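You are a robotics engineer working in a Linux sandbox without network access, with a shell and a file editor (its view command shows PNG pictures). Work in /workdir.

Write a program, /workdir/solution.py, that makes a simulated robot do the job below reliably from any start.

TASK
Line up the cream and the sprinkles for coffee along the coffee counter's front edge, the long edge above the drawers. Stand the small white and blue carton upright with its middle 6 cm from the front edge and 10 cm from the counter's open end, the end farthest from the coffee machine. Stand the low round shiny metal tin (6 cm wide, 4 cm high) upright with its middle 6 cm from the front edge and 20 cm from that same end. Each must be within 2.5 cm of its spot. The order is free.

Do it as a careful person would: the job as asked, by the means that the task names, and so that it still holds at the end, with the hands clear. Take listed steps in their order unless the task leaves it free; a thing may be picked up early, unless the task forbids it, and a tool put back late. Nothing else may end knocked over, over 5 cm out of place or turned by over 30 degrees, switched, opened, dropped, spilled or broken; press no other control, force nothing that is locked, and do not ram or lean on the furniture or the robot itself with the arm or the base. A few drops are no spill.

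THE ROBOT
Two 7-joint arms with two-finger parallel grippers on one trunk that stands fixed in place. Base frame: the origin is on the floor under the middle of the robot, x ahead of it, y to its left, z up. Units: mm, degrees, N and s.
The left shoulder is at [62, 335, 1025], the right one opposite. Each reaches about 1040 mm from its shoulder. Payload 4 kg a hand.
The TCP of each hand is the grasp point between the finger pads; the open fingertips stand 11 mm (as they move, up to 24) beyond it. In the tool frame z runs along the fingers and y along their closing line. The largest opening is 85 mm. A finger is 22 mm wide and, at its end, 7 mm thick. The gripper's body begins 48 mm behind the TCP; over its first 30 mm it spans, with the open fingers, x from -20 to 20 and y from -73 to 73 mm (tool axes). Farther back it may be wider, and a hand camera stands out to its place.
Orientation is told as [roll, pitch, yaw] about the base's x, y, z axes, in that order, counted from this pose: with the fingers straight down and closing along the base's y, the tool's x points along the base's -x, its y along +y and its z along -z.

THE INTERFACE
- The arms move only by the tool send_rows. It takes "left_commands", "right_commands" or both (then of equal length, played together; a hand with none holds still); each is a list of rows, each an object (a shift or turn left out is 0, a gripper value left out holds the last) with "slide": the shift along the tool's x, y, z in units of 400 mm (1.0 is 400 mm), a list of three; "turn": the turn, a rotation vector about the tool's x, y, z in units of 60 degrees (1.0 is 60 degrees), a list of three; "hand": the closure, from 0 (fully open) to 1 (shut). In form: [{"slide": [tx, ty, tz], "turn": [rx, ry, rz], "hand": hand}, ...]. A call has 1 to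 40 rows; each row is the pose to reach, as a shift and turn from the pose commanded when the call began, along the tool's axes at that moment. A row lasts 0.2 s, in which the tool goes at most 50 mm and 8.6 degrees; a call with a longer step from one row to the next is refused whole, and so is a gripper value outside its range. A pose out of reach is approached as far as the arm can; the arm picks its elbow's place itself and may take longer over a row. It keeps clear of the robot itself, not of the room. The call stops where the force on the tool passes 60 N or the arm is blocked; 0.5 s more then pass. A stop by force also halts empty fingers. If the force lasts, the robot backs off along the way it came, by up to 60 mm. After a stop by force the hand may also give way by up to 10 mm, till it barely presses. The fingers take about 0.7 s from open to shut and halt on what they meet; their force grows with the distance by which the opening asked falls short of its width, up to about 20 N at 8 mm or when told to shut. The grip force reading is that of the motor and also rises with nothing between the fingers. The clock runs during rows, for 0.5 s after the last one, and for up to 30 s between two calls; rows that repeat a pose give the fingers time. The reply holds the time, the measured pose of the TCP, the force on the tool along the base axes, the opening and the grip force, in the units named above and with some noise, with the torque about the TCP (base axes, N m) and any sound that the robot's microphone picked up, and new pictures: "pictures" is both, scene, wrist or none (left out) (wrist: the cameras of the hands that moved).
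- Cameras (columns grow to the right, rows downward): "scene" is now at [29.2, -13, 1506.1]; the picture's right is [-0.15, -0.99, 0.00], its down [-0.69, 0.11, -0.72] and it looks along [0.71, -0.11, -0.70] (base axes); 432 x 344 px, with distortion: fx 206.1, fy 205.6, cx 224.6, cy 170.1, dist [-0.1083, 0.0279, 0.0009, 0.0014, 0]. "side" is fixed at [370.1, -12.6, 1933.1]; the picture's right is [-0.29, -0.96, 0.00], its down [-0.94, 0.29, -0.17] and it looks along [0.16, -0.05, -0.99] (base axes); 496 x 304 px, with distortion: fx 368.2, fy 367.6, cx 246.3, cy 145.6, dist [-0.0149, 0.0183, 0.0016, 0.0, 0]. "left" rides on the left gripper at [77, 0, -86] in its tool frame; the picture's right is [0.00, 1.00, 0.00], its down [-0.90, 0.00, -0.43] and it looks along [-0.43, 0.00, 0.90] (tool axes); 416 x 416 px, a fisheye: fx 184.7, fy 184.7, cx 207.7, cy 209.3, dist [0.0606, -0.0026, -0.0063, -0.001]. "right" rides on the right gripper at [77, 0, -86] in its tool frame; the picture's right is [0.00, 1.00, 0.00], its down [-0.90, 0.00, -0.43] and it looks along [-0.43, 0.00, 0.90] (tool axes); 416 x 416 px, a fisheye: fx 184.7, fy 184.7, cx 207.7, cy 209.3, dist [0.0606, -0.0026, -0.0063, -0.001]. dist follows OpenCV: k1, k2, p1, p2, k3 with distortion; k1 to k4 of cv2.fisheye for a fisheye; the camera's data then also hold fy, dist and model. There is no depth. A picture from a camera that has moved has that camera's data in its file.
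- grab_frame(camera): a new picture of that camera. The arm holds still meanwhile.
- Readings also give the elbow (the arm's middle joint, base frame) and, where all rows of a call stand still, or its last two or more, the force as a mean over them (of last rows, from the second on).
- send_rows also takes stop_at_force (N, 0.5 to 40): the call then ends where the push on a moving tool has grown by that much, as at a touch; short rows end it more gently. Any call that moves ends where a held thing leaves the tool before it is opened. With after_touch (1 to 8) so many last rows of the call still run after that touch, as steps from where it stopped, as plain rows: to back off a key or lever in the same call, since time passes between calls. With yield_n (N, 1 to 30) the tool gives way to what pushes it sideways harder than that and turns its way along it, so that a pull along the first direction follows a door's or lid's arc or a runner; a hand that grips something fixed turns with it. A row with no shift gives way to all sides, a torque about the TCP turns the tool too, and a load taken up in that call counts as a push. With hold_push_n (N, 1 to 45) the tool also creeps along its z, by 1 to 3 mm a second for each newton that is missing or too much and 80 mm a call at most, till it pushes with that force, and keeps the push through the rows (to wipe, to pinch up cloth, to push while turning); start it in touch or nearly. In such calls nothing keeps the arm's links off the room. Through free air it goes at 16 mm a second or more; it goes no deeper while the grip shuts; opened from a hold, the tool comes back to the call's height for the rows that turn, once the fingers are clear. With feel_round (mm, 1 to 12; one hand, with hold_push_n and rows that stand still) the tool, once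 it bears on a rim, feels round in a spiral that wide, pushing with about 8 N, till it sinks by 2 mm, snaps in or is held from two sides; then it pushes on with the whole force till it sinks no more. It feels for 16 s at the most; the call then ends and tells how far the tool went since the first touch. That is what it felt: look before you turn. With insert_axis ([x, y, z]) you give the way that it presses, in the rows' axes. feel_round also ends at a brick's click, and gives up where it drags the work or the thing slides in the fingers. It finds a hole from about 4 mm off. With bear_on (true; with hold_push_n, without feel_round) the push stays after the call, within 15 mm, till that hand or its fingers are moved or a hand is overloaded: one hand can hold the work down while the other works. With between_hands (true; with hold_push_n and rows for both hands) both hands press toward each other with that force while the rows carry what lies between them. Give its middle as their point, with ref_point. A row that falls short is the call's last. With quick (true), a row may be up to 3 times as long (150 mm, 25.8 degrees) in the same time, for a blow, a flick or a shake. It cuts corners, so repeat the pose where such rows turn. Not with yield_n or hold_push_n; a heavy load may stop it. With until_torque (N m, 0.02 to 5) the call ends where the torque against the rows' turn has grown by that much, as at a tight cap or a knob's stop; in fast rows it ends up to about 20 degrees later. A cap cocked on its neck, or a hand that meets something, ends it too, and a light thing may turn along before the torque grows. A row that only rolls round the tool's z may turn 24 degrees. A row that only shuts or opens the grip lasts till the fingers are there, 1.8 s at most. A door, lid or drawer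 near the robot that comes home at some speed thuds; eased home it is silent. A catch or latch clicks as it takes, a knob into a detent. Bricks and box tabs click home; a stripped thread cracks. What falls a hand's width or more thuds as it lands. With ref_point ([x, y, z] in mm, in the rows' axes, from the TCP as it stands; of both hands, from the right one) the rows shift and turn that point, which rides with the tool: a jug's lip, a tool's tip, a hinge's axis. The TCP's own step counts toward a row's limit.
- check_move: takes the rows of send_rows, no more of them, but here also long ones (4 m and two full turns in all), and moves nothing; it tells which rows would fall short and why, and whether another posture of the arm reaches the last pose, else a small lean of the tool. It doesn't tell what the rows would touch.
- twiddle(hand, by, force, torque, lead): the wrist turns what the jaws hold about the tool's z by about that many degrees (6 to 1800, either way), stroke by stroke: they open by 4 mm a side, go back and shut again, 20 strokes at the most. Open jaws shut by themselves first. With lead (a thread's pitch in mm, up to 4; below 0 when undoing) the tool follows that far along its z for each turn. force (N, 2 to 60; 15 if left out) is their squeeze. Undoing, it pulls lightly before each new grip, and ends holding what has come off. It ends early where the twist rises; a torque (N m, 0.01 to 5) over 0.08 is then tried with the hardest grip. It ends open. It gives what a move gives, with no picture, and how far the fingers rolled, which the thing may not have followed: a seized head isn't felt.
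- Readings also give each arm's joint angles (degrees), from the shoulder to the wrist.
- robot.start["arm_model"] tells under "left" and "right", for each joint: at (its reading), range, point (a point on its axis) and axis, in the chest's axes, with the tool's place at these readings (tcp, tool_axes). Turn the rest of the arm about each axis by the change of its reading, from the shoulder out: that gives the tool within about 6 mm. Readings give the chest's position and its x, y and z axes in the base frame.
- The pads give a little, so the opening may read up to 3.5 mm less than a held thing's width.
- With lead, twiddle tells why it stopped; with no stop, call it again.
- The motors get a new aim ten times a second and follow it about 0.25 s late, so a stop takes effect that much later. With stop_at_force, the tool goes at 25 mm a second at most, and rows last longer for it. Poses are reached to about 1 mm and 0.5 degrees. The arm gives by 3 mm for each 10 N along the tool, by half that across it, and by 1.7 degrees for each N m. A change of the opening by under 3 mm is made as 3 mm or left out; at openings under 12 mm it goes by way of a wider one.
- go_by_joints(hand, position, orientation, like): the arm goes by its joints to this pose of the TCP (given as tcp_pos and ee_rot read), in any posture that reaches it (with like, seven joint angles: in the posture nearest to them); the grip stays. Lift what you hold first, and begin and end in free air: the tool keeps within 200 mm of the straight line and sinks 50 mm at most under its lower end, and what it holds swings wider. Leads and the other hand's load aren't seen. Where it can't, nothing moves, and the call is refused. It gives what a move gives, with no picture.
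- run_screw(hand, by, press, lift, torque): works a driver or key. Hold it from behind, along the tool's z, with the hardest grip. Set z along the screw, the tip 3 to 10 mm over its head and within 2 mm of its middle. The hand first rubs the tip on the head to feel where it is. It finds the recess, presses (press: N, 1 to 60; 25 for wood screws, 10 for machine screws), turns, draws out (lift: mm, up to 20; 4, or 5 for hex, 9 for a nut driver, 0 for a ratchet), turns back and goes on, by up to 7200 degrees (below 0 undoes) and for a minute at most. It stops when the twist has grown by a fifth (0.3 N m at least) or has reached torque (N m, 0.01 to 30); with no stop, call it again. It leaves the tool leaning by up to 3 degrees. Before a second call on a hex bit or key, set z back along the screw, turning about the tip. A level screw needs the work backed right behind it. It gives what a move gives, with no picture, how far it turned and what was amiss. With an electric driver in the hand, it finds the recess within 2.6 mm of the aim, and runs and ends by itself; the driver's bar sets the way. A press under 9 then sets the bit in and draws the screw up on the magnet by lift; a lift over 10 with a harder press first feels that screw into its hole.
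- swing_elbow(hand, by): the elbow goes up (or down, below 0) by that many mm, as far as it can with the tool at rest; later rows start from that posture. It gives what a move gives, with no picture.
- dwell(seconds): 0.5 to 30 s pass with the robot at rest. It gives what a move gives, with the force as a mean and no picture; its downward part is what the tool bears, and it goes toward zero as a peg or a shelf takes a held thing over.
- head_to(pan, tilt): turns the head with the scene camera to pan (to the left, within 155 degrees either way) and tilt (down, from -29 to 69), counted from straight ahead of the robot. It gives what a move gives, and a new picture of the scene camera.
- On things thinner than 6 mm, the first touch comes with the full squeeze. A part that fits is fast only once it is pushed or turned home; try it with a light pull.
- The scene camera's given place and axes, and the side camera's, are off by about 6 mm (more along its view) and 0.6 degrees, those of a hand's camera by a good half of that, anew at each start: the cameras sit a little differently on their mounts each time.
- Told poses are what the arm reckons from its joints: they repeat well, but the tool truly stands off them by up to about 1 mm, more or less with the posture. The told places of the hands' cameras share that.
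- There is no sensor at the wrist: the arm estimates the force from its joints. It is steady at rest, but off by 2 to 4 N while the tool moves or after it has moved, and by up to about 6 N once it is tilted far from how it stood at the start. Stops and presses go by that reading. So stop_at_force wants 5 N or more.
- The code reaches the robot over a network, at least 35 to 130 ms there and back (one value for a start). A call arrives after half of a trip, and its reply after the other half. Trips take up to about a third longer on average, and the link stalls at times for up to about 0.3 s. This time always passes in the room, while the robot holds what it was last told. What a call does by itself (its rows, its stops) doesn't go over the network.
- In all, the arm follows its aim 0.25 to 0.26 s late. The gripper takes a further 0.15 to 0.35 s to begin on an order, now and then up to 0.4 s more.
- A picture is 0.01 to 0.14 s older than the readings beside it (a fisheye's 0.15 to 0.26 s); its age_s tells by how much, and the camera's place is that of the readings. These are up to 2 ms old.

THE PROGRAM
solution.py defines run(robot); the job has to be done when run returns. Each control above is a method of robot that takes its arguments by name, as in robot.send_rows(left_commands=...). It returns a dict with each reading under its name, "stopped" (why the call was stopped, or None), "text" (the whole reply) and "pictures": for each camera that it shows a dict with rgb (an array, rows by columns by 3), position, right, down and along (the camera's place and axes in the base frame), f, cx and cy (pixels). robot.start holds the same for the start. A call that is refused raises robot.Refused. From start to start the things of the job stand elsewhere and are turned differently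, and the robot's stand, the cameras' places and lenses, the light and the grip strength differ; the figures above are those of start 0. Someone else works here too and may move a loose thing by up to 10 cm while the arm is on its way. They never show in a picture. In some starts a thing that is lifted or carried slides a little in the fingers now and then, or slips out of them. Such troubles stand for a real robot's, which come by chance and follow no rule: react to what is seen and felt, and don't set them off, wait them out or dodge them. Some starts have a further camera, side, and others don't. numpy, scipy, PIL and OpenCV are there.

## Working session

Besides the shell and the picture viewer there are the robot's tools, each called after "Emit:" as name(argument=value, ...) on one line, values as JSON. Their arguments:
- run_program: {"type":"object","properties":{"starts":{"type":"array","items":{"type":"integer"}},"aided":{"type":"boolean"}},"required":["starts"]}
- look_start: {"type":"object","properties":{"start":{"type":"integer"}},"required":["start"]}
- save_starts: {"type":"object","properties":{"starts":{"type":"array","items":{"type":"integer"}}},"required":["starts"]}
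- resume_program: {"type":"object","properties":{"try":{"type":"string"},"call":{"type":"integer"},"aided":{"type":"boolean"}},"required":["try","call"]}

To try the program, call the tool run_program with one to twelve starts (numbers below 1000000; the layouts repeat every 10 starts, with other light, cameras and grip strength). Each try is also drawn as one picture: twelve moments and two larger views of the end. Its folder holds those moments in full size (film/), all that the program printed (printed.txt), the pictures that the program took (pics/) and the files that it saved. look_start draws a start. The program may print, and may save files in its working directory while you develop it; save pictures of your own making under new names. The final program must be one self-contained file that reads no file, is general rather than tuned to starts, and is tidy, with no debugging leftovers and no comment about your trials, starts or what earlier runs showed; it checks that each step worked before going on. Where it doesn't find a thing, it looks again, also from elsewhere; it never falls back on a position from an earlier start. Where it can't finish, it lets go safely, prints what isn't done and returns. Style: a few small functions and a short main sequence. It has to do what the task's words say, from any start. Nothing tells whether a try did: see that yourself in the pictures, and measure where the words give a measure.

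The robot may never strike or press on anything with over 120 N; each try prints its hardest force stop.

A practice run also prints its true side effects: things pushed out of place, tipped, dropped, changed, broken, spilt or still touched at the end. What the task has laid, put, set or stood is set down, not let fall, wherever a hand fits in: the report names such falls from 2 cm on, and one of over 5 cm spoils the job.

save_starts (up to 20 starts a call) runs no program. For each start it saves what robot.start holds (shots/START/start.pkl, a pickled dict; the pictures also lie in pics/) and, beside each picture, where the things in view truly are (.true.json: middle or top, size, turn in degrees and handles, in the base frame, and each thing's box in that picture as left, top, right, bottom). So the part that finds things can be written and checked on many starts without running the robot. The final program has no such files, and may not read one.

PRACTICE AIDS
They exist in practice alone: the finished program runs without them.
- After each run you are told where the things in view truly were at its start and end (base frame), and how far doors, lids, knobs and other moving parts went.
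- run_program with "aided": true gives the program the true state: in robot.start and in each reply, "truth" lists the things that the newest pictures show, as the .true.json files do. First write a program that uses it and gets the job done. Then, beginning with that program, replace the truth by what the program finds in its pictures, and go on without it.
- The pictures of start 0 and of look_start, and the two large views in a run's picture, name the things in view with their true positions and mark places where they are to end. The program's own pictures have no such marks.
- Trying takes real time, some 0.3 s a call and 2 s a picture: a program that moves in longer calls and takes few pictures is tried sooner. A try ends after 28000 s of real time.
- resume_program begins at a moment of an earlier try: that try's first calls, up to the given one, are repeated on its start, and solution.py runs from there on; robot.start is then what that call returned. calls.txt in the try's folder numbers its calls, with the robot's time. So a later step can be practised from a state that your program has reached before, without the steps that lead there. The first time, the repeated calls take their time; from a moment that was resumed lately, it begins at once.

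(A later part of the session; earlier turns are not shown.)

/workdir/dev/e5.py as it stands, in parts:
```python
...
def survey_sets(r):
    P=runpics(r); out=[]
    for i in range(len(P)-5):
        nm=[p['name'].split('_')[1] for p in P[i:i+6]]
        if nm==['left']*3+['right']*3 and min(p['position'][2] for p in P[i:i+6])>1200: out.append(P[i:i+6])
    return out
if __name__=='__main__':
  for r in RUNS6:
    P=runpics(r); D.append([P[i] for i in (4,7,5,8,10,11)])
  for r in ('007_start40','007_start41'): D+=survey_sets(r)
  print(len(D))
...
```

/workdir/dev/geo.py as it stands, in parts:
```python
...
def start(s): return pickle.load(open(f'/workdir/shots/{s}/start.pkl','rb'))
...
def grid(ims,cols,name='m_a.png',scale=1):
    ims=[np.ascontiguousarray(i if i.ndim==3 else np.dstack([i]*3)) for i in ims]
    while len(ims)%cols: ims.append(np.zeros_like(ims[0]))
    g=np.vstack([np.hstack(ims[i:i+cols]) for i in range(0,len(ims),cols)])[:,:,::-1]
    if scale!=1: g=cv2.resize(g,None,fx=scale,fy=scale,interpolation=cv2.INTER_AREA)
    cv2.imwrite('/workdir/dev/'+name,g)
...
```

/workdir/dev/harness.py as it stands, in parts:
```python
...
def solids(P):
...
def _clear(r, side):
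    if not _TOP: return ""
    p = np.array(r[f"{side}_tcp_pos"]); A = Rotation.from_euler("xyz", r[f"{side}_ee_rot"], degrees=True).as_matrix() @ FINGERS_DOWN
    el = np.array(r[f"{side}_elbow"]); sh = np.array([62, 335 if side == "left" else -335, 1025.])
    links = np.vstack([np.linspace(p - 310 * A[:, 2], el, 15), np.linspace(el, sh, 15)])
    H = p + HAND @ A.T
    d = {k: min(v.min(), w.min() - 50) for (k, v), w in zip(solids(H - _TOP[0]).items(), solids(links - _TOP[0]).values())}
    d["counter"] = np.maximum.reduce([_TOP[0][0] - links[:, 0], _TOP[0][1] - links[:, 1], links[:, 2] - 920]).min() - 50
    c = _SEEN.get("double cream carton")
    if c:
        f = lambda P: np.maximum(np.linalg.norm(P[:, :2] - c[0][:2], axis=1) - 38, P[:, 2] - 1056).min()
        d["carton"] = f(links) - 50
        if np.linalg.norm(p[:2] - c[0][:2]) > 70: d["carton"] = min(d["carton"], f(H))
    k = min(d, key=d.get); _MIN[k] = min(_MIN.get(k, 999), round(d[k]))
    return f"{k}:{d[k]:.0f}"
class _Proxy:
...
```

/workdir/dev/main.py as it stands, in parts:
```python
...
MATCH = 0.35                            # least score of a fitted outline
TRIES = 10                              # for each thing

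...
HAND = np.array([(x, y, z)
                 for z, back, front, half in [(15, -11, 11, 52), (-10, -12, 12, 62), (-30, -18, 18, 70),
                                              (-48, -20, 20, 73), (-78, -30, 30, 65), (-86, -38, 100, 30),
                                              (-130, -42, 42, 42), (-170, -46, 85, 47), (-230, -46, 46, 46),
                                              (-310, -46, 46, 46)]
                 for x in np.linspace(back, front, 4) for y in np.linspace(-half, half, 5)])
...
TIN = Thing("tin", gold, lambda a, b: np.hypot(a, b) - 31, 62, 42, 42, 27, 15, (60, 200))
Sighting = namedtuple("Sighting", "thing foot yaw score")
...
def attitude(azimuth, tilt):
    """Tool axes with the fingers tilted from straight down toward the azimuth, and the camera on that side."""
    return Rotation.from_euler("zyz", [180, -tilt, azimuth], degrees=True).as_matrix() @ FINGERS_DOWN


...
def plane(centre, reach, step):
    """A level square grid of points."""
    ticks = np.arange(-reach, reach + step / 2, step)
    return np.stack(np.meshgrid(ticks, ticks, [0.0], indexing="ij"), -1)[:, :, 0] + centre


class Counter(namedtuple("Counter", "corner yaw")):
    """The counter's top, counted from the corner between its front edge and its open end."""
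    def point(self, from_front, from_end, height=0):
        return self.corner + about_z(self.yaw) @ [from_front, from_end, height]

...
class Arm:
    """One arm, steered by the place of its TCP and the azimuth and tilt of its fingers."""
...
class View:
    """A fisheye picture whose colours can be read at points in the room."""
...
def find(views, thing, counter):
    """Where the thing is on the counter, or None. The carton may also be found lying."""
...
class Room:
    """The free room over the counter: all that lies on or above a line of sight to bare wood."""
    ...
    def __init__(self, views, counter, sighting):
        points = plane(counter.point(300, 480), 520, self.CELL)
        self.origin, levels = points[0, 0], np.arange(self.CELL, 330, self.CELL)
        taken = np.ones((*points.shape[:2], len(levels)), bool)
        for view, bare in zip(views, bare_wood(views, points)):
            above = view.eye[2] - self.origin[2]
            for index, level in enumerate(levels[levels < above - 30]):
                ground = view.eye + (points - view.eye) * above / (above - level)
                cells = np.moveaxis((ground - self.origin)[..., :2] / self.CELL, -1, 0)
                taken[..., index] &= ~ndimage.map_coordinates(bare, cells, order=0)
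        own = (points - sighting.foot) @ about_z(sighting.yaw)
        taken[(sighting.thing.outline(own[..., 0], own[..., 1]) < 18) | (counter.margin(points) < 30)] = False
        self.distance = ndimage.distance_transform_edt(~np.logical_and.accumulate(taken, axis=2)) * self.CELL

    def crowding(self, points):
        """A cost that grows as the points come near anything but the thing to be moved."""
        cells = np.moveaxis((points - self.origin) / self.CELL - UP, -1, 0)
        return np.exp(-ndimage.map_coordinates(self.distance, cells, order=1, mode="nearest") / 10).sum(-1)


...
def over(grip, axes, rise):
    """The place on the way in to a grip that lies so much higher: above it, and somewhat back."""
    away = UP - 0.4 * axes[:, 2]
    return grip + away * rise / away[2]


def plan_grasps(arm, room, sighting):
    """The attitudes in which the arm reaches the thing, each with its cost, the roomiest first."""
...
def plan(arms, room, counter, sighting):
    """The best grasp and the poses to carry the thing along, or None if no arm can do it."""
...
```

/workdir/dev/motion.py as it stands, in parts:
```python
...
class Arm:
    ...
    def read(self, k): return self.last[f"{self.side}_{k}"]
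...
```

View /workdir/runs/011_start16/film.png

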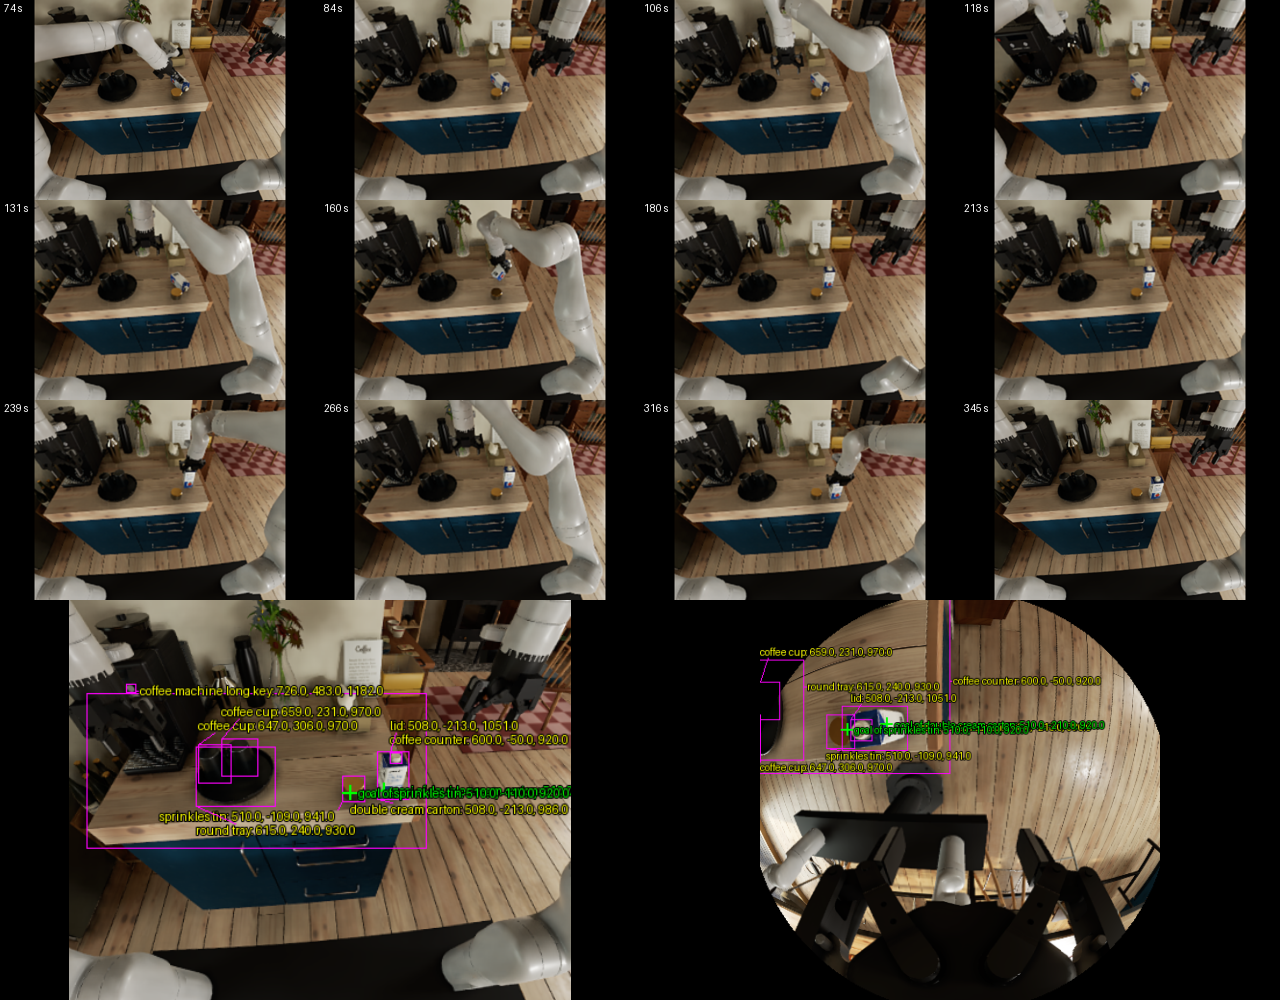

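Emit:
run_program(starts=[52,53,54,55,56,57,58,59,60,61,62,63], aided=true)

```text
start 52: the program ran to its end; ended at 298 s after 218 calls; force stops 0; side effects: none; picture: runs/012_start52/film.png
truly, at the start (base frame, mm): double cream carton middle [629.0, 61.0, 986.0], turned 85.0 degrees; coffee counter top [500.0, 0.0, 920.0], turned 0.0 degrees; sprinkles tin middle [750.0, 250.0, 941.0], turned 0.0 degrees; coffee cup middle [559.0, 281.0, 970.0], turned 60.0 degrees; round tray middle [515.0, 290.0, 930.0], turned 0.0 degrees; coffee cup middle [547.0, 356.0, 970.0], turned 20.0 degrees; lid middle [629.0, 61.0, 1051.0], turned 85.0 degrees; coffee machine long key middle [626.0, 533.0, 1182.0], slid to -0.0 (shut 0.0, open 3.0); cocktail shaker cap middle [815.0, 340.0, 1122.0], turned 0.0 degrees; cocktail shaker middle [815.0, 340.0, 1026.0], turned 0.0 degrees; cup unit top drawer middle [589.0, 10.0, 761.0], slid to 0.0 (shut 0.0, open 450.0)
truly, at the end (base frame, mm): double cream carton middle [411.0, -163.0, 986.0], turned -1.0 degrees; coffee counter top [500.0, 0.0, 920.0], turned 0.0 degrees; sprinkles tin middle [411.0, -61.0, 941.0], turned -135.0 degrees; lid middle [411.0, -163.0, 1051.0], turned -1.0 degrees; coffee cup middle [547.0, 356.0, 970.0], turned 20.0 degrees; coffee cup middle [559.0, 281.0, 970.0], turned 60.0 degrees; round tray middle [515.0, 290.0, 930.0], turned 0.0 degrees; cocktail shaker cap middle [815.0, 340.0, 1122.0], turned 0.0 degrees; cocktail shaker middle [815.0, 340.0, 1026.0], turned 0.0 degrees; coffee machine middle [773.0, 575.0, 1085.0], turned -90.0 degrees
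truly, parts that move: coffee machine long key slides from 0 (shut) to 3 (open) mm: -0 at the start, -0 to -0 on the way, -0 at the end; cup unit top drawer slides from 0 (shut) to 450 (open) mm: 0 at the start, 0 to 0 on the way, 0 at the end
Done: the carton and the tin stand on their spots.

start 53: the program ran to its end; ended at 298 s after 209 calls; force stops 0; side effects: none; picture: runs/012_start53/film.png
truly, at the start (base frame, mm): double cream carton middle [618.0, -89.0, 986.0], turned 120.0 degrees; coffee counter top [550.0, -100.0, 920.0], turned 0.0 degrees; sprinkles tin middle [800.0, 150.0, 941.0], turned 0.0 degrees; coffee cup middle [609.0, 181.0, 970.0], turned 60.0 degrees; round tray middle [565.0, 190.0, 930.0], turned 0.0 degrees; coffee cup middle [597.0, 256.0, 970.0], turned 20.0 degrees; lid middle [618.0, -89.0, 1051.0], turned 120.0 degrees; coffee machine long key middle [676.0, 433.0, 1182.0], slid to -0.0 (shut 0.0, open 3.0); cocktail shaker cap middle [865.0, 240.0, 1122.0], turned 0.0 degrees; cup unit top drawer middle [639.0, -90.0, 761.0], slid to 0.0 (shut 0.0, open 450.0)
truly, at the end (base frame, mm): double cream carton middle [458.0, -255.0, 986.0], turned 93.0 degrees; coffee counter top [550.0, -100.0, 920.0], turned 0.0 degrees; sprinkles tin middle [460.0, -156.0, 941.0], turned -121.0 degrees; lid middle [458.0, -255.0, 1051.0], turned 93.0 degrees; coffee machine long key middle [676.0, 433.0, 1182.0], slid to -0.0 (shut 0.0, open 3.0); coffee cup middle [597.0, 256.0, 970.0], turned 20.0 degrees; coffee cup middle [609.0, 181.0, 970.0], turned 60.0 degrees; coffee machine power key middle [676.0, 560.0, 1220.0], slid to -0.0 (shut 0.0, open 3.0); round tray middle [565.0, 190.0, 930.0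], turned 0.0 degrees; coffee machine middle [823.0, 475.0, 1085.0], turned -90.0 degrees; cocktail shaker cap middle [865.0, 240.0, 1122.0], turned 0.0 degrees
truly, parts that move: coffee machine long key slides from 0 (shut) to 3 (open) mm: -0 at the start, -0 to -0 on the way, -0 at the end; cup unit top drawer slides from 0 (shut) to 450 (open) mm: 0 at the start, 0 to 0 on the way, 0 at the end; coffee machine power key slides from 0 (shut) to 3 (open) mm: -0 at the start, -0 to -0 on the way, -0 at the end
Done: the carton and the tin stand on their spots.

start 54: the program ran to its end; ended at 275 s after 206 calls; force stops 0; side effects: none; picture: runs/012_start54/film.png
truly, at the start (base frame, mm): double cream carton middle [675.0, -70.0, 986.0], turned -175.0 degrees; coffee counter top [600.0, -50.0, 920.0], turned 0.0 degrees; sprinkles tin middle [850.0, 200.0, 941.0], turned 0.0 degrees; lid middle [675.0, -70.0, 1051.0], turned -176.0 degrees; coffee cup middle [659.0, 231.0, 970.0], turned 60.0 degrees; round tray middle [615.0, 240.0, 930.0], turned 0.0 degrees; coffee cup middle [647.0, 306.0, 970.0], turned 20.0 degrees
truly, at the end (base frame, mm): double cream carton middle [512.0, -215.0, 986.0], turned -180.0 degrees; coffee counter top [600.0, -50.0, 920.0], turned 0.0 degrees; sprinkles tin middle [516.0, -113.0, 941.0], turned -103.0 degrees; lid middle [512.0, -215.0, 1051.0], turned -180.0 degrees; coffee cup middle [647.0, 306.0, 970.0], turned 20.0 degrees; coffee cup middle [659.0, 231.0, 970.0], turned 60.0 degrees; round tray middle [615.0, 240.0, 930.0], turned 0.0 degrees
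truly, parts that move: coffee machine long key slides from 0 (shut) to 3 (open) mm: -0 at the start, -0 to -0 on the way, -0 at the end; coffee machine espresso key slides from 0 (shut) to 3 (open) mm: -0 at the start, -0 to -0 on the way, -0 at the end; coffee machine power key slides from 0 (shut) to 3 (open) mm: -0 at the start, -0 to -0 on the way, -0 at the end; cup unit top drawer slides from 0 (shut) to 450 (open) mm: 0 at the start, 0 to 0 on the way, 0 at the end
Done: the carton and the tin stand on their spots.

start 55: the program ran to its end; ended at 345 s after 248 calls; force stops 0; side effects: none; picture: runs/012_start55/film.png
truly, at the start (base frame, mm): double cream carton middle [644.0, -82.0, 986.0], turned 177.0 degrees; coffee counter top [550.0, -50.0, 920.0], turned 0.0 degrees; sprinkles tin middle [800.0, 200.0, 941.0], turned 0.0 degrees; lid middle [644.0, -82.0, 1051.0], turned 177.0 degrees; coffee cup middle [609.0, 231.0, 970.0], turned 60.0 degrees; round tray middle [565.0, 240.0, 930.0], turned 0.0 degrees; coffee cup middle [597.0, 306.0, 970.0], turned 20.0 degrees
truly, at the end (base frame, mm): double cream carton middle [458.0, -208.0, 986.0], turned -179.0 degrees; coffee counter top [550.0, -50.0, 920.0], turned 0.0 degrees; sprinkles tin middle [460.0, -107.0, 941.0], turned -101.0 degrees; lid middle [458.0, -208.0, 1051.0], turned -179.0 degrees; coffee cup middle [597.0, 306.0, 970.0], turned 20.0 degrees; coffee machine long key middle [676.0, 483.0, 1182.0], slid to -0.0 (shut 0.0, open 3.0); coffee cup middle [609.0, 231.0, 970.0], turned 60.0 degrees; round tray middle [565.0, 240.0, 930.0], turned 0.0 degrees; cocktail shaker cap middle [865.0, 290.0, 1122.0], turned 0.0 degrees
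truly, parts that move: coffee machine long key slides from 0 (shut) to 3 (open) mm: -0 at the start, -0 to -0 on the way, -0 at the end; coffee machine power key slides from 0 (shut) to 3 (open) mm: -0 at the start, -0 to -0 on the way, -0 at the end; cup unit top drawer slides from 0 (shut) to 450 (open) mm: 0 at the start, 0 to 0 on the way, 0 at the end
Done: the carton and the tin stand on their spots.

start 56: the program ran to its end; ended at 287 s after 215 calls; force stops 0; side effects: none; picture: runs/012_start56/film.png
truly, at the start (base frame, mm): double cream carton middle [731.0, -42.0, 986.0], turned -116.0 degrees; coffee counter top [600.0, -50.0, 920.0], turned 0.0 degrees; sprinkles tin middle [850.0, 200.0, 941.0], turned 0.0 degrees; coffee cup middle [659.0, 231.0, 970.0], turned 60.0 degrees; round tray middle [615.0, 240.0, 930.0], turned 0.0 degrees; coffee cup middle [647.0, 306.0, 970.0], turned 20.0 degrees; lid middle [731.0, -42.0, 1051.0], turned -117.0 degrees
truly, at the end (base frame, mm): double cream carton middle [506.0, -218.0, 986.0], turned -179.0 degrees; coffee counter top [600.0, -50.0, 920.0], turned 0.0 degrees; sprinkles tin middle [505.0, -116.0, 941.0], turned -105.0 degrees; lid middle [506.0, -218.0, 1051.0], turned -179.0 degrees; coffee cup middle [647.0, 306.0, 970.0], turned 20.0 degrees; coffee machine long key middle [726.0, 483.0, 1182.0], slid to -0.0 (shut 0.0, open 3.0); coffee cup middle [659.0, 231.0, 970.0], turned 60.0 degrees; round tray middle [615.0, 240.0, 930.0], turned 0.0 degrees; coffee machine espresso key middle [726.0, 560.0, 1182.0], slid to -0.0 (shut 0.0, open 3.0); coffee machine power key middle [726.0, 610.0, 1220.0], slid to -0.0 (shut 0.0, open 3.0)
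truly, parts that move: coffee machine long key slides from 0 (shut) to 3 (open) mm: -0 at the start, -0 to -0 on the way, -0 at the end; coffee machine espresso key slides from 0 (shut) to 3 (open) mm: -0 at the start, -0 to -0 on the way, -0 at the end; coffee machine power key slides from 0 (shut) to 3 (open) mm: -0 at the start, -0 to -0 on the way, -0 at the end; cup unit top drawer slides from 0 (shut) to 450 (open) mm: 0 at the start, 0 to 0 on the way, 0 at the end
Done: the carton and the tin stand on their spots.

start 57: the program ran to its end; ended at 607 s after 446 calls; force stops 0; side effects: none; picture: runs/012_start57/film.png
truly, at the start (base frame, mm): double cream carton middle [691.0, -34.0, 986.0], turned 91.0 degrees; coffee counter top [600.0, -100.0, 920.0], turned 0.0 degrees; sprinkles tin middle [850.0, 150.0, 941.0], turned 0.0 degrees; coffee cup middle [659.0, 181.0, 970.0], turned 60.0 degrees; lid middle [691.0, -34.0, 1051.0], turned 91.0 degrees; round tray middle [615.0, 190.0, 930.0], turned 0.0 degrees; coffee cup middle [647.0, 256.0, 970.0], turned 20.0 degrees
truly, at the end (base frame, mm): double cream carton middle [507.0, -260.0, 986.0], turned 90.0 degrees; coffee counter top [600.0, -100.0, 920.0], turned 0.0 degrees; sprinkles tin middle [507.0, -160.0, 941.0], turned -108.0 degrees; lid middle [507.0, -260.0, 1051.0], turned 90.0 degrees; coffee machine long key middle [726.0, 433.0, 1182.0], slid to -0.0 (shut 0.0, open 3.0); coffee cup middle [647.0, 256.0, 970.0], turned 20.0 degrees; coffee machine espresso key middle [726.0, 510.0, 1182.0], slid to -0.0 (shut 0.0, open 3.0); coffee cup middle [659.0, 181.0, 970.0], turned 60.0 degrees; round tray middle [615.0, 190.0, 930.0], turned 0.0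 degrees; coffee machine power key middle [726.0, 560.0, 1220.0], slid to -0.0 (shut 0.0, open 3.0)
truly, parts that move: coffee machine long key slides from 0 (shut) to 3 (open) mm: -0 at the start, -0 to -0 on the way, -0 at the end; coffee machine espresso key slides from 0 (shut) to 3 (open) mm: -0 at the start, -0 to -0 on the way, -0 at the end; coffee machine power key slides from 0 (shut) to 3 (open) mm: -0 at the start, -0 to -0 on the way, -0 at the end; cup unit top drawer slides from 0 (shut) to 450 (open) mm: 0 at the start, 0 to 0 on the way, 0 at the end; cup unit middle drawer slides from 0 (shut) to 450 (open) mm: 0 at the start, 0 to 0 on the way, 0 at the end
The tin slipped or was held up on the way.
The tin slipped or was held up on the way.
The tin slipped or was held up on the way.
The tin slipped or was held up on the way.
The tin slipped or was held up on the way.
Done: the carton and the tin stand on their spots.

start 58: the program ran to its end; ended at 343 s after 257 calls; force stops 0; side effects: none; picture: runs/012_start58/film.png
truly, at the start (base frame, mm): double cream carton middle [593.0, -52.0, 986.0], turned -82.0 degrees; coffee counter top [500.0, -100.0, 920.0], turned 0.0 degrees; sprinkles tin middle [750.0, 150.0, 941.0], turned 0.0 degrees; coffee cup middle [559.0, 181.0, 970.0], turned 60.0 degrees; coffee cup middle [547.0, 256.0, 970.0], turned 20.0 degrees; round tray middle [515.0, 190.0, 930.0], turned 0.0 degrees; lid middle [593.0, -52.0, 1051.0], turned -82.0 degrees; coffee machine long key middle [626.0, 433.0, 1182.0], slid to -0.0 (shut 0.0, open 3.0)
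truly, at the end (base frame, mm): double cream carton middle [410.0, -260.0, 986.0], turned -88.0 degrees; coffee counter top [500.0, -100.0, 920.0], turned 0.0 degrees; sprinkles tin middle [414.0, -163.0, 941.0], turned -104.0 degrees; lid middle [410.0, -260.0, 1051.0], turned -88.0 degrees; coffee machine long key middle [626.0, 433.0, 1182.0], slid to -0.0 (shut 0.0, open 3.0); coffee cup middle [547.0, 256.0, 970.0], turned 20.0 degrees; coffee cup middle [559.0, 181.0, 970.0], turned 60.0 degrees; round tray middle [515.0, 190.0, 930.0], turned 0.0 degrees; coffee machine middle [773.0, 475.0, 1085.0], turned -90.0 degrees; cocktail shaker cap middle [815.0, 240.0, 1122.0], turned 0.0 degrees; bean hopper middle [815.0, 475.0, 1273.0], turned -90.0 degrees; hopper lid middle [815.0, 475.0, 1307.0], turned -90.0 degrees; cocktail shaker middle [815.0, 240.0, 1026.0], turned 0.0 degrees; tissue wad middle [799.0, -186.0, 1005.0]
truly, parts that move: coffee machine long key slides from 0 (shut) to 3 (open) mm: -0 at the start, -0 to -0 on the way, -0 at the end; coffee machine espresso key slides from 0 (shut) to 3 (open) mm: -0 at the start, -0 to -0 on the way, -0 at the end; coffee machine power key slides from 0 (shut) to 3 (open) mm: -0 at the start, -0 to -0 on the way, -0 at the end; cup unit top drawer slides from 0 (shut) to 450 (open) mm: 0 at the start, 0 to 0 on the way, 0 at the end
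The carton slipped or was held up on the way.
Done: the carton and the tin stand on their spots.

start 59: the program ran to its end; ended at 551 s after 412 calls; force stops 0; side effects: none; picture: runs/012_start59/film.png
truly, at the start (base frame, mm): double cream carton middle [620.0, 64.0, 986.0], turned 121.0 degrees; coffee counter top [550.0, 0.0, 920.0], turned 0.0 degrees; sprinkles tin middle [800.0, 250.0, 941.0], turned 0.0 degrees; lid middle [620.0, 64.0, 1051.0], turned 121.0 degrees; coffee cup middle [609.0, 281.0, 970.0], turned 60.0 degrees; round tray middle [565.0, 290.0, 930.0], turned 0.0 degrees; coffee cup middle [597.0, 356.0, 970.0], turned 20.0 degrees; coffee machine long key middle [676.0, 533.0, 1182.0], slid to -0.0 (shut 0.0, open 3.0)
truly, at the end (base frame, mm): double cream carton middle [453.0, -162.0, 986.0], turned 91.0 degrees; coffee counter top [550.0, 0.0, 920.0], turned 0.0 degrees; sprinkles tin middle [454.0, -62.0, 941.0], turned -160.0 degrees; lid middle [453.0, -162.0, 1051.0], turned 91.0 degrees; coffee cup middle [597.0, 356.0, 970.0], turned 20.0 degrees; coffee cup middle [609.0, 281.0, 970.0], turned 60.0 degrees; round tray middle [565.0, 290.0, 930.0], turned 0.0 degrees; cocktail shaker cap middle [865.0, 340.0, 1122.0], turned 0.0 degrees
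truly, parts that move: coffee machine long key slides from 0 (shut) to 3 (open) mm: -0 at the start, -0 to -0 on the way, -0 at the end; coffee machine espresso key slides from 0 (shut) to 3 (open) mm: -0 at the start, -0 to -0 on the way, -0 at the end; cup unit top drawer slides from 0 (shut) to 450 (open) mm: 0 at the start, 0 to 0 on the way, 0 at the end
The tin slipped or was held up on the way.
The tin slipped or was held up on the way.
The tin slipped or was held up on the way.
The tin slipped or was held up on the way.
The tin slipped or was held up on the way.
Done: the carton and the tin stand on their spots.

start 60: the program ran to its end; ended at 287 s after 218 calls; force stops 0; side effects: none; picture: runs/012_start60/film.png
truly, at the start (base frame, mm): double cream carton middle [626.0, -12.0, 986.0], turned -17.0 degrees; coffee counter top [550.0, -100.0, 920.0], turned 0.0 degrees; sprinkles tin middle [800.0, 150.0, 941.0], turned 0.0 degrees; coffee cup middle [609.0, 181.0, 970.0], turned 60.0 degrees; coffee cup middle [597.0, 256.0, 970.0], turned 20.0 degrees; round tray middle [565.0, 190.0, 930.0], turned 0.0 degrees; lid middle [626.0, -12.0, 1051.0], turned -17.0 degrees; coffee machine long key middle [676.0, 433.0, 1182.0], slid to -0.0 (shut 0.0, open 3.0); cocktail shaker cap middle [865.0, 240.0, 1122.0], turned 0.0 degrees; coffee machine espresso key middle [676.0, 510.0, 1182.0], slid to -0.0 (shut 0.0, open 3.0)
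truly, at the end (base frame, mm): double cream carton middle [461.0, -266.0, 986.0], turned -90.0 degrees; coffee counter top [550.0, -100.0, 920.0], turned 0.0 degrees; sprinkles tin middle [463.0, -165.0, 941.0], turned -105.0 degrees; lid middle [461.0, -266.0, 1051.0], turned -90.0 degrees; coffee machine long key middle [676.0, 433.0, 1182.0], slid to -0.0 (shut 0.0, open 3.0); coffee cup middle [597.0, 256.0, 970.0], turned 20.0 degrees; coffee machine espresso key middle [676.0, 510.0, 1182.0], slid to -0.0 (shut 0.0, open 3.0); coffee cup middle [609.0, 181.0, 970.0], turned 60.0 degrees; coffee machine power key middle [676.0, 560.0, 1220.0], slid to -0.0 (shut 0.0, open 3.0); round tray middle [565.0, 190.0, 930.0], turned 0.0 degrees; coffee machine middle [823.0, 475.0, 1085.0], turned -90.0 degrees; cocktail shaker cap middle [865.0, 240.0, 1122.0], turned 0.0 degrees
truly, parts that move: coffee machine long key slides from 0 (shut) to 3 (open) mm: -0 at the start, -0 to -0 on the way, -0 at the end; coffee machine espresso key slides from 0 (shut) to 3 (open) mm: -0 at the start, -0 to -0 on the way, -0 at the end; coffee machine power key slides from 0 (shut) to 3 (open) mm: -0 at the start, -0 to -0 on the way, -0 at the end; cup unit top drawer slides from 0 (shut) to 450 (open) mm: 0 at the start, 0 to 0 on the way, 0 at the end
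Done: the carton and the tin stand on their spots.

start 61: the program ran to its end; ended at 315 s after 239 calls; force stops 0; side effects: none; picture: runs/012_start61/film.png
truly, at the start (base frame, mm): double cream carton middle [687.0, -58.0, 986.0], turned 32.0 degrees; coffee counter top [600.0, -50.0, 920.0], turned 0.0 degrees; sprinkles tin middle [850.0, 200.0, 941.0], turned 0.0 degrees; coffee cup middle [659.0, 231.0, 970.0], turned 60.0 degrees; round tray middle [615.0, 240.0, 930.0], turned 0.0 degrees; coffee cup middle [647.0, 306.0, 970.0], turned 20.0 degrees; lid middle [687.0, -58.0, 1051.0], turned 32.0 degrees; coffee machine long key middle [726.0, 483.0, 1182.0], slid to -0.0 (shut 0.0, open 3.0)
truly, at the end (base frame, mm): double cream carton middle [508.0, -212.0, 986.0], turned 1.0 degrees; coffee counter top [600.0, -50.0, 920.0], turned 0.0 degrees; sprinkles tin middle [511.0, -113.0, 941.0], turned -120.0 degrees; lid middle [508.0, -212.0, 1051.0], turned 1.0 degrees; coffee cup middle [647.0, 306.0, 970.0], turned 20.0 degrees; coffee machine long key middle [726.0, 483.0, 1182.0], slid to -0.0 (shut 0.0, open 3.0); coffee cup middle [659.0, 231.0, 970.0], turned 60.0 degrees; round tray middle [615.0, 240.0, 930.0], turned 0.0 degrees
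truly, parts that move: coffee machine long key slides from 0 (shut) to 3 (open) mm: -0 at the start, -0 to -0 on the way, -0 at the end; coffee machine espresso key slides from 0 (shut) to 3 (open) mm: -0 at the start, -0 to -0 on the way, -0 at the end; cup unit top drawer slides from 0 (shut) to 450 (open) mm: 0 at the start, 0 to 0 on the way, 0 at the end
Done: the carton and the tin stand on their spots.

start 62: the program ran to its end; ended at 347 s after 258 calls; force stops 0; side effects: none; picture: runs/012_start62/film.png
truly, at the start (base frame, mm): double cream carton middle [629.0, 61.0, 986.0], turned 85.0 degrees; coffee counter top [500.0, 0.0, 920.0], turned 0.0 degrees; sprinkles tin middle [750.0, 250.0, 941.0], turned 0.0 degrees; coffee cup middle [559.0, 281.0, 970.0], turned 60.0 degrees; lid middle [629.0, 61.0, 1051.0], turned 85.0 degrees; round tray middle [515.0, 290.0, 930.0], turned 0.0 degrees; coffee cup middle [547.0, 356.0, 970.0], turned 20.0 degrees; coffee machine long key middle [626.0, 533.0, 1182.0], slid to -0.0 (shut 0.0, open 3.0); cocktail shaker cap middle [815.0, 340.0, 1122.0], turned 0.0 degrees; cup unit top drawer middle [589.0, 10.0, 761.0], slid to 0.0 (shut 0.0, open 450.0); cocktail shaker middle [815.0, 340.0, 1026.0], turned 0.0 degrees
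truly, at the end (base frame, mm): double cream carton middle [404.0, -163.0, 986.0], turned 0.0 degrees; coffee counter top [500.0, 0.0, 920.0], turned 0.0 degrees; sprinkles tin middle [404.0, -61.0, 941.0], turned -121.0 degrees; lid middle [404.0, -163.0, 1051.0], turned 0.0 degrees; coffee cup middle [547.0, 356.0, 970.0], turned 20.0 degrees; coffee cup middle [559.0, 281.0, 970.0], turned 60.0 degrees; coffee machine long key middle [626.0, 533.0, 1182.0], slid to -0.0 (shut 0.0, open 3.0); round tray middle [515.0, 290.0, 930.0], turned 0.0 degrees; cocktail shaker cap middle [815.0, 340.0, 1122.0], turned 0.0 degrees; cocktail shaker middle [815.0, 340.0, 1026.0], turned 0.0 degrees; coffee machine middle [773.0, 575.0, 1085.0], turned -90.0 degrees
truly, parts that move: coffee machine long key slides from 0 (shut) to 3 (open) mm: -0 at the start, -0 to -0 on the way, -0 at the end; cup unit top drawer slides from 0 (shut) to 450 (open) mm: 0 at the start, 0 to 0 on the way, 0 at the end
The carton slipped or was held up on the way.
Done: the carton and the tin stand on their spots.

start 63: the program ran to its end; ended at 307 s after 209 calls; force stops 0; side effects: none; picture: runs/012_start63/film.png
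truly, at the start (base frame, mm): double cream carton middle [618.0, -89.0, 986.0], turned 120.0 degrees; coffee counter top [550.0, -100.0, 920.0], turned 0.0 degrees; sprinkles tin middle [800.0, 150.0, 941.0], turned 0.0 degrees; lid middle [618.0, -89.0, 1051.0], turned 120.0 degrees; coffee cup middle [609.0, 181.0, 970.0], turned 60.0 degrees; round tray middle [565.0, 190.0, 930.0], turned 0.0 degrees; coffee cup middle [597.0, 256.0, 970.0], turned 20.0 degrees
truly, at the end (base frame, mm): double cream carton middle [462.0, -262.0, 986.0], turned 89.0 degrees; coffee counter top [550.0, -100.0, 920.0], turned 0.0 degrees; sprinkles tin middle [461.0, -159.0, 941.0], turned -118.0 degrees; lid middle [462.0, -262.0, 1051.0], turned 89.0 degrees; coffee machine long key middle [676.0, 433.0, 1182.0], slid to -0.0 (shut 0.0, open 3.0); coffee cup middle [597.0, 256.0, 970.0], turned 20.0 degrees; coffee cup middle [609.0, 181.0, 970.0], turned 60.0 degrees; round tray middle [565.0, 190.0, 930.0], turned 0.0 degrees; coffee machine middle [823.0, 475.0, 1085.0], turned -90.0 degrees
truly, parts that move: coffee machine long key slides from 0 (shut) to 3 (open) mm: -0 at the start, -0 to -0 on the way, -0 at the end; coffee machine espresso key slides from 0 (shut) to 3 (open) mm: -0 at the start, -0 to -0 on the way, -0 at the end; cup unit top drawer slides from 0 (shut) to 450 (open) mm: 0 at the start, 0 to 0 on the way, 0 at the end
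Done: the carton and the tin stand on their spots.
```

```bash
cd /workdir && python3 dev/rep.py 012
```

```text
== 012_start52 ["CLEAR {'machine': 104, 'counter': 177, 'carton': 39, 'cups': 93, 'wad': 101, 'box': 46, 'tray': 32}"]
   l az-6 t20 @631,60 ->-90 True n15 seen[0, 0, 0] true-1 tilt0 True 
   l az45 t45 @753,252 ->-90 True n21 seen[-3, 0, -3] true0 tilt0 True
== 012_start53 ["CLEAR {'machine': 106, 'carton': 32, 'cups': 88, 'box': 34, 'wad': 237, 'tray': 28}"]
   r az33 t20 @617,-90 ->0 True n12 seen[-3, 0, 0] true-1 tilt1 True 
   l az45 t55 @799,150 ->-75 True n21 seen[0, 0, 0] true0 tilt0 True
== 012_start54 ["CLEAR {'cups': 26, 'carton': 31, 'machine': 118, 'box': 39, 'wad': 143, 'shaker': 92, 'tray': 51}"]
   r az6 t20 @680,-72 ->0 True n11 seen[0, 0, 0] true0 tilt0 True 
   l az30 t45 @853,202 ->-75 True n21 seen[-3, 0, -3] true-2 tilt1 True
== 012_start55 ["CLEAR {'machine': 110, 'carton': 33, 'cups': 44, 'box': 75, 'wad': 130, 'tray': 41, 'vase': 32, 'shaker': -6}"]
   r az-3 t20 @645,-78 ->0 True n12 seen[0, 0, 0] true0 tilt0 True 
   l az45 t45 @799,200 ->-90 False 
   l az30 t60 @861,208 ->-75 True n23 seen[0, 3, 0] true1 tilt0 True
== 012_start56 ["CLEAR {'cups': 29, 'box': 42, 'carton': 35, 'machine': 117, 'wad': 101, 'counter': 201, 'tray': 51}"]
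   l az-27 t30 @730,-40 ->-90 True n14 seen[0, 0, 0] true0 tilt0 True 
   l az30 t45 @847,202 ->-75 True n21 seen[0, 0, 0] true-1 tilt0 True
== 012_start57 ["CLEAR {'cups': 42, 'carton': 6, 'machine': 111, 'box': 93, 'tray': 34, 'wad': 236, 'shaker': 92, 'vase': 52}"]
   r az0 t20 @689,-29 ->0 True n14 seen[-3, 0, 0] true-1 tilt0 True 
   l az30 t45 @847,153 ->-75 False 
   l az30 t55 @845,93 ->-75 True n13 seen[-27, 0, -27] true-24 tilt0 True 
   l az-30 t25 @653,-94 ->-60 True n6 seen[-24, 0, -24] true-25 tilt0 True 
   r az15 t25 @573,-99 ->-60 True n3 seen[-27, 0, -27] true-26 tilt0 True 
   r az15 t25 @564,-87 ->-90 True n3 seen[-27, 0, -27] true-23 tilt5 True 
   l az-45 t20 @552,-80 ->-60 True n2 seen[-24, 0, -24] true-26 tilt0 True 
   l az-45 t20 @549,-77 ->-45 True n6 seen[0, 0, 0] true0 tilt0 True
== 012_start58 ["CLEAR {'machine': 95, 'counter': 216, 'carton': 26, 'cups': 94, 'box': 51, 'tray': 26}"]
   r az9 t20 @593,-48 ->1 True n2 seen[-18, 0, -18] true-20 tilt0 True 
   r az9 t20 @593,-46 ->1 True n14 seen[-3, 0, -3] true-5 tilt0 True 
   l az45 t45 @746,156 ->-59 True n21 seen[-12, 0, -12] true-10 tilt0 True
== 012_start59 ["CLEAR {'machine': 114, 'wad': 101, 'counter': 246, 'carton': 16, 'cups': 89, 'box': 80, 'tray': 26}"]
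   r az30 t20 @618,66 ->0 True n14 seen[0, 3, 0] true0 tilt0 True 
   l az45 t45 @800,256 ->-90 True n2 seen[-27, 0, -27] true-24 tilt0 True 
   l az45 t45 @798,261 ->-75 True n6 seen[-27, 0, -27] true-26 tilt0 True 
   r az45 t40 @764,160 ->-90 True n2 seen[-24, 0, -24] true-22 tilt0 True 
   r az45 t40 @764,160 ->-90 True n2 seen[-24, 0, -24] true-25 tilt0 True 
   r az45 t40 @762,162 ->-75 True n5 seen[-24, 0, -24] true-25 tilt0 True 
   r az45 t30 @704,110 ->-75 True n15 seen[-3, 0, -3] true0 tilt0 True
== 012_start60 ["CLEAR {'machine': 119, 'wad': 100, 'carton': 34, 'cups': 32, 'tray': 44, 'box': 45, 'shaker': 47}"]
   r az72 t20 @628,-14 ->0 True n15 seen[-3, 0, -3] true0 tilt0 True 
   l az30 t40 @805,150 ->-75 True n21 seen[0, 0, 0] true0 tilt0 True
== 012_start61 ["CLEAR {'cups': 13, 'carton': 25, 'machine': 113, 'box': 43, 'wad': 237, 'shaker': 74, 'tray': 38}"]
   r az33 t20 @686,-60 ->0 True n12 seen[0, 0, 0] true0 tilt0 True 
   l az30 t45 @851,201 ->-75 False 
   l az45 t35 @796,285 ->-75 True n22 seen[-3, 0, 0] true-1 tilt1 True
== 012_start62 ["CLEAR {'machine': 104, 'counter': 176, 'carton': 31, 'cups': 91, 'wad': 100, 'box': 36, 'tray': 32}"]
   l az-6 t20 @630,60 ->-90 True n2 seen[-24, 0, -24] true-21 tilt1 True 
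   l az-6 t20 @630,57 ->-90 True n15 seen[0, 0, 0] true0 tilt0 True 
   l az45 t45 @752,249 ->-75 True n21 seen[0, 0, 0] true-1 tilt1 True
== 012_start63 ["CLEAR {'machine': 115, 'carton': 32, 'cups': 88, 'box': 32, 'wad': 235, 'tray': 26}"]
   r az30 t20 @619,-86 ->0 True n12 seen[0, 3, 3] true0 tilt0 True 
   l az45 t55 @801,154 ->-75 True n21 seen[0, 0, 0] true1 tilt0 True
```

```bash
cd /workdir/dev && cat > e8.py <<'EOF'
from geo import *
import main as M, world, sys
from e5 import survey_sets
class R: start=start(0)
arms=[M.Arm(R,'left'),M.Arm(R,'right')]
def clear(P,c):
    d={k:v.min() for k,v in world.solids(P-c).items()}; k=min(d,key=d.get); return f"{k}:{d[k]:.0f}"
if __name__=='__main__':
  ims=[]
  for r,i in (('012_start55',2),('012_start61',2),('012_start57',2),('007_start41',2)):
    P=survey_sets(r)[i]; tr=P[-1]['truth']; T=tr['coffee counter']['top']; c=np.array([T[0]-150,T[1]-260,920.]); C=M.Counter(c,0)
    V=[M.View(p) for p in P]; s=M.find(V,M.TIN,C); room=M.Room(V,C,s); g=s.foot+[0,0,27]
    print(r,'tin at',np.round(s.foot-c))
    for a in arms:
        O=M.plan_grasps(a,room,s)
        tc=lambda o:min(v.min() for v in world.solids(g+M.HAND@M.attitude(*o[1][1:]).T-c).values())
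        f=lambda o:f"az{o[1].azimuth:.0f}/t{o[1].tilt} cost {o[0]:.1f} {clear(g+M.HAND@M.attitude(*o[1][1:]).T,c)}"
        print('  ',a.side,'; '.join(map(f,O[:3])),'|| best true','; '.join(map(f,sorted(O,key=tc)[::-1][:2])))
    H=(room.distance==0).sum(2)*5
    pts=M.plane(C.point(300,480),520,5)
    Ht=sum((np.min(list(world.solids(pts-c+[0,0,z]).values()),0)<0)*5 for z in range(5,330,5))
    im=cv2.applyColorMap(np.uint8(np.clip(H,0,255)),cv2.COLORMAP_VIRIDIS)[:,:,::-1].copy()
    e=cv2.Canny(np.uint8((Ht>0)*255),50,100)>0; im[e]=(255,0,0)
    ims.append(cv2.resize(im[40:180,60:180][::-1,::-1],None,fx=2.7,fy=2.7,interpolation=cv2.INTER_NEAREST))
  grid(ims,4)
EOF
python3 e8.py; grep -n "shaker:-\?[0-9] \|shaker:1[0-9] " ../runs/012_start55/log.txt | cut -c1-130
```

```text
012_start55 tin at [460. 516.   0.]
   left az30/t60 cost 8.6 shaker:0; az30/t55 cost 8.7 shaker:0; az30/t50 cost 9.0 shaker:0 || best true az30/t45 cost 9.4 shaker:1; az30/t50 cost 9.0 shaker:0
   right az45/t60 cost 7.5 vase:10; az30/t60 cost 8.6 shaker:0 || best true az45/t60 cost 7.5 vase:10; az30/t60 cost 8.6 shaker:0
012_start61 tin at [347. 595.   0.]
   left az45/t35 cost 11.4 cups:14; az30/t30 cost 12.5 cups:8; az45/t40 cost 14.1 cups:5 || best true az-15/t30 cost 31.8 cups:24; az0/t25 cost 23.9 shaker:20
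   right az45/t60 cost 34.3 cups:-22; az30/t60 cost 52.9 cups:-23 || best true az45/t60 cost 34.3 cups:-22; az30/t60 cost 52.9 cups:-23
012_start57 tin at [395. 453.   0.]
   left az30/t55 cost 1.6 tray:29; az15/t45 cost 1.6 cups:35; az30/t60 cost 1.7 tray:28 || best true az-30/t35 cost 5.1 cups:45; az-15/t35 cost 3.1 cups:45
   right az30/t45 cost 1.5 tray:41; az30/t50 cost 1.5 tray:34; az30/t55 cost 1.6 tray:29 || best true az45/t50 cost 1.8 tray:42; az45/t55 cost 1.8 tray:42
007_start41 tin at [357. 573.   0.]
   left az45/t40 cost 7.9 cups:7; az30/t30 cost 8.8 shaker:20; az45/t45 cost 10.2 cups:4 || best true az15/t30 cost 13.7 shaker:25; az0/t30 cost 17.3 shaker:21
   right az45/t55 cost 17.1 cups:-4; az45/t60 cost 20.5 cups:-2; az30/t60 cost 39.1 cups:-23 || best true az45/t60 cost 20.5 cups:-2; az45/t55 cost 17.1 cups:-4
114:144 send l [855.3, 200.6, 993.4] j [33, 54, 18, 62, 55, 41, -92] el [347, 149, 1274] shaker:3 w 85.3 F [-2.6, -2.0, 0.0] t 227
115:147 send l [864.8, 207.1, 946.3] j [33, 58, 21, 63, 56, 36, -97] el [361, 139, 1248] shaker:-3 w 85.3 F [-1.5, -2.5, 2.2] t 23
116:150 send l [864.7, 207.0, 946.5] j [33, 58, 21, 63, 56, 36, -97] el [361, 139, 1248] shaker:-3 w 60.8 F [-1.6, -2.9, 2.6] t 23
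120:153 send l [864.8, 207.5, 971.3] j [32, 56, 19, 61, 55, 39, -93] el [358, 147, 1259] shaker:-6 w 60.8 F [-2.0, -3.0, -1.2] t 2
```

View /workdir/dev/m_a.png

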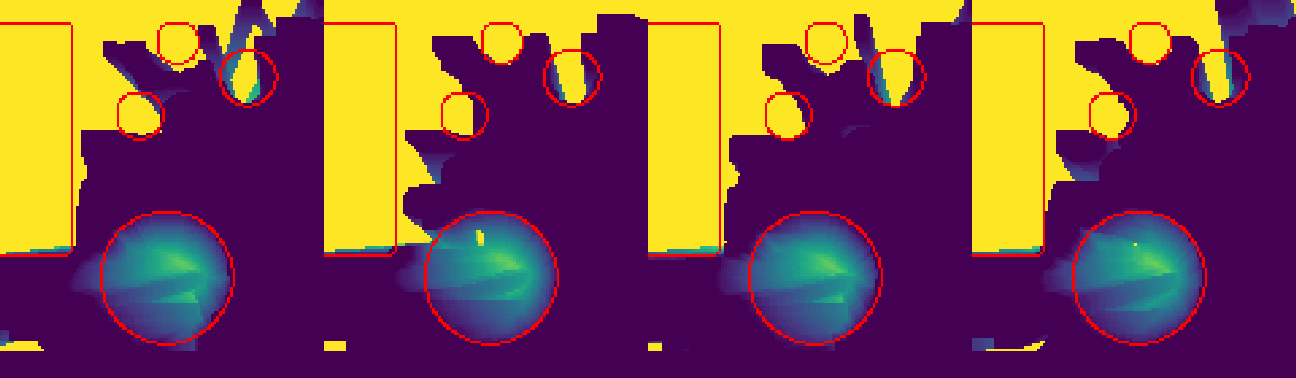

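```bash
cd /workdir/dev && python3 - <<'EOF'
s=open('main.py').read()
s=s.replace('''        self.distance = ndimage.distance_transform_edt(~np.logical_and.accumulate(taken, axis=2)) * self.CELL
''','''        standing = np.logical_and.accumulate(taken, axis=2)
        overhanging = taken & ndimage.maximum_filter(standing, (OVERHANG, OVERHANG, 1))
        self.distance = ndimage.distance_transform_edt(~overhanging) * self.CELL
''').replace("TRIES = 10 ","OVERHANG = 5\nDECAY = 10\nTRIES = 10 ").replace('mode="nearest") / 10)','mode="nearest") / DECAY)')
open('maint.py','w').write(s)
EOF
cat > e9.py <<'EOF'
from geo import *
import maint as M, world, sys, time
from e5 import survey_sets
from multiprocessing import Pool
cv2.setNumThreads(1)
class R: start=start(0)
arms=[M.Arm(R,'left'),M.Arm(R,'right')]
RUNS=['012_start52','012_start53','012_start54','012_start55','012_start57','012_start58','012_start59','012_start61']
VAR=eval(sys.argv[1])
def job(k):
    r=RUNS[k]; P=survey_sets(r)[-1]; tr=P[-1]['truth']; T=tr['coffee counter']['top']; c=np.array([T[0]-150,T[1]-260,920.]); C=M.Counter(c,0)
    V=[M.View(p) for p in P]; rng=np.random.default_rng(k); out=[]
    placed=M.find(V,M.TIN,C)
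    rooms={}
    for oh in {v[0] for v in VAR}: M.OVERHANG=oh; rooms[oh]=M.Room(V,C,placed)
    while len(out)<8:
        a=rng.uniform(0,6.283); d=rng.uniform(40,100); q=np.array([400+d*np.cos(a),510+d*np.sin(a),20])
        if min(min(v for v in world.solids(q).values()), np.hypot(q[0]-465,q[1]-600)-44)<31+5: continue
        row=[*q[:2]]
        for oh,turn,dec in VAR:
            M.DECAY=dec; th=M.TIN._replace(turn=turn); s=M.Sighting(th,c+[*q[:2],0],0,1)
            pl=M.plan(arms,rooms[oh],C,s)
            if pl is None: row+= [-99,-99]; continue
            g,poses=pl; A=M.attitude(*g[1:]); gp=poses[0,:3]
            pts=np.vstack([M.over(gp,A,h)+M.HAND@A.T for h in (0,25,50,100,163)])
            cp=np.vstack([p[:3]+[0,0,25]+M.HAND@M.attitude(*p[3:]).T for p in poses])
            row+=[min(v.min() for v in world.solids(X-c).values()) for X in (pts,cp)]
        out.append(row)
    return out
if __name__=='__main__':
    with Pool(2) as p: O=np.vstack(p.map(job,range(len(RUNS))))
    np.save('e9.npy',O)
    for i,v in enumerate(VAR):
        m=O[:,2+2*i:4+2*i].min(1); print(v,'worst',np.sort(m)[:10].round(),'median',np.median(m).round())
    print(O[np.argsort(O[:,2:].min(1))[:8]].round())
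EOF
export OMP_NUM_THREADS=1 OPENBLAS_NUM_THREADS=1; time timeout 570 python3 e9.py "[(1,15,10),(1,10,10),(5,10,10),(5,10,6)]"
```

```text
(1, 15, 10) worst [-16. -10.  -6.  -2.  -2.   0.   1.   3.   4.   5.] median 26.0
(1, 10, 10) worst [-23.  -6.  -5.  -2.  -2.  -2.   1.   2.   3.   4.] median 25.0
(5, 10, 10) worst [-12.  -6.  -2.  -2.  -1.   2.   2.   3.   5.   5.] median 24.0
(5, 10, 6) worst [-12.  -6.  -2.  -2.  -1.   2.   3.   5.   5.   7.] median 24.0
[[494. 491. -16. -12. -23. -13. -12.  -8. -12.  -8.]
 [488. 508.  -8. -10.   0.  -2.   0.  -2.   0.  -2.]
 [499. 516.  -6.  -5.  -6.  -5.  -6.  -5.  -6.  -5.]
 [481. 490.   2.  -2.  -1.  -5.   5.   2.   5.   2.]
 [489. 513.  -2.  -1.  -2.  -1.  -2.  -1.  -2.  -1.]
 [479. 494.   5.   1.   1.  -2.   3.  -1.   3.  -1.]
 [478. 504.   0.   1.   2.   1.   6.   3.   6.   3.]
 [371. 598.   5.  17.   2.  14.   2.  14.  15.  27.]]
real	5m29.171s
user	10m13.732s
sys	0m1.723s
```

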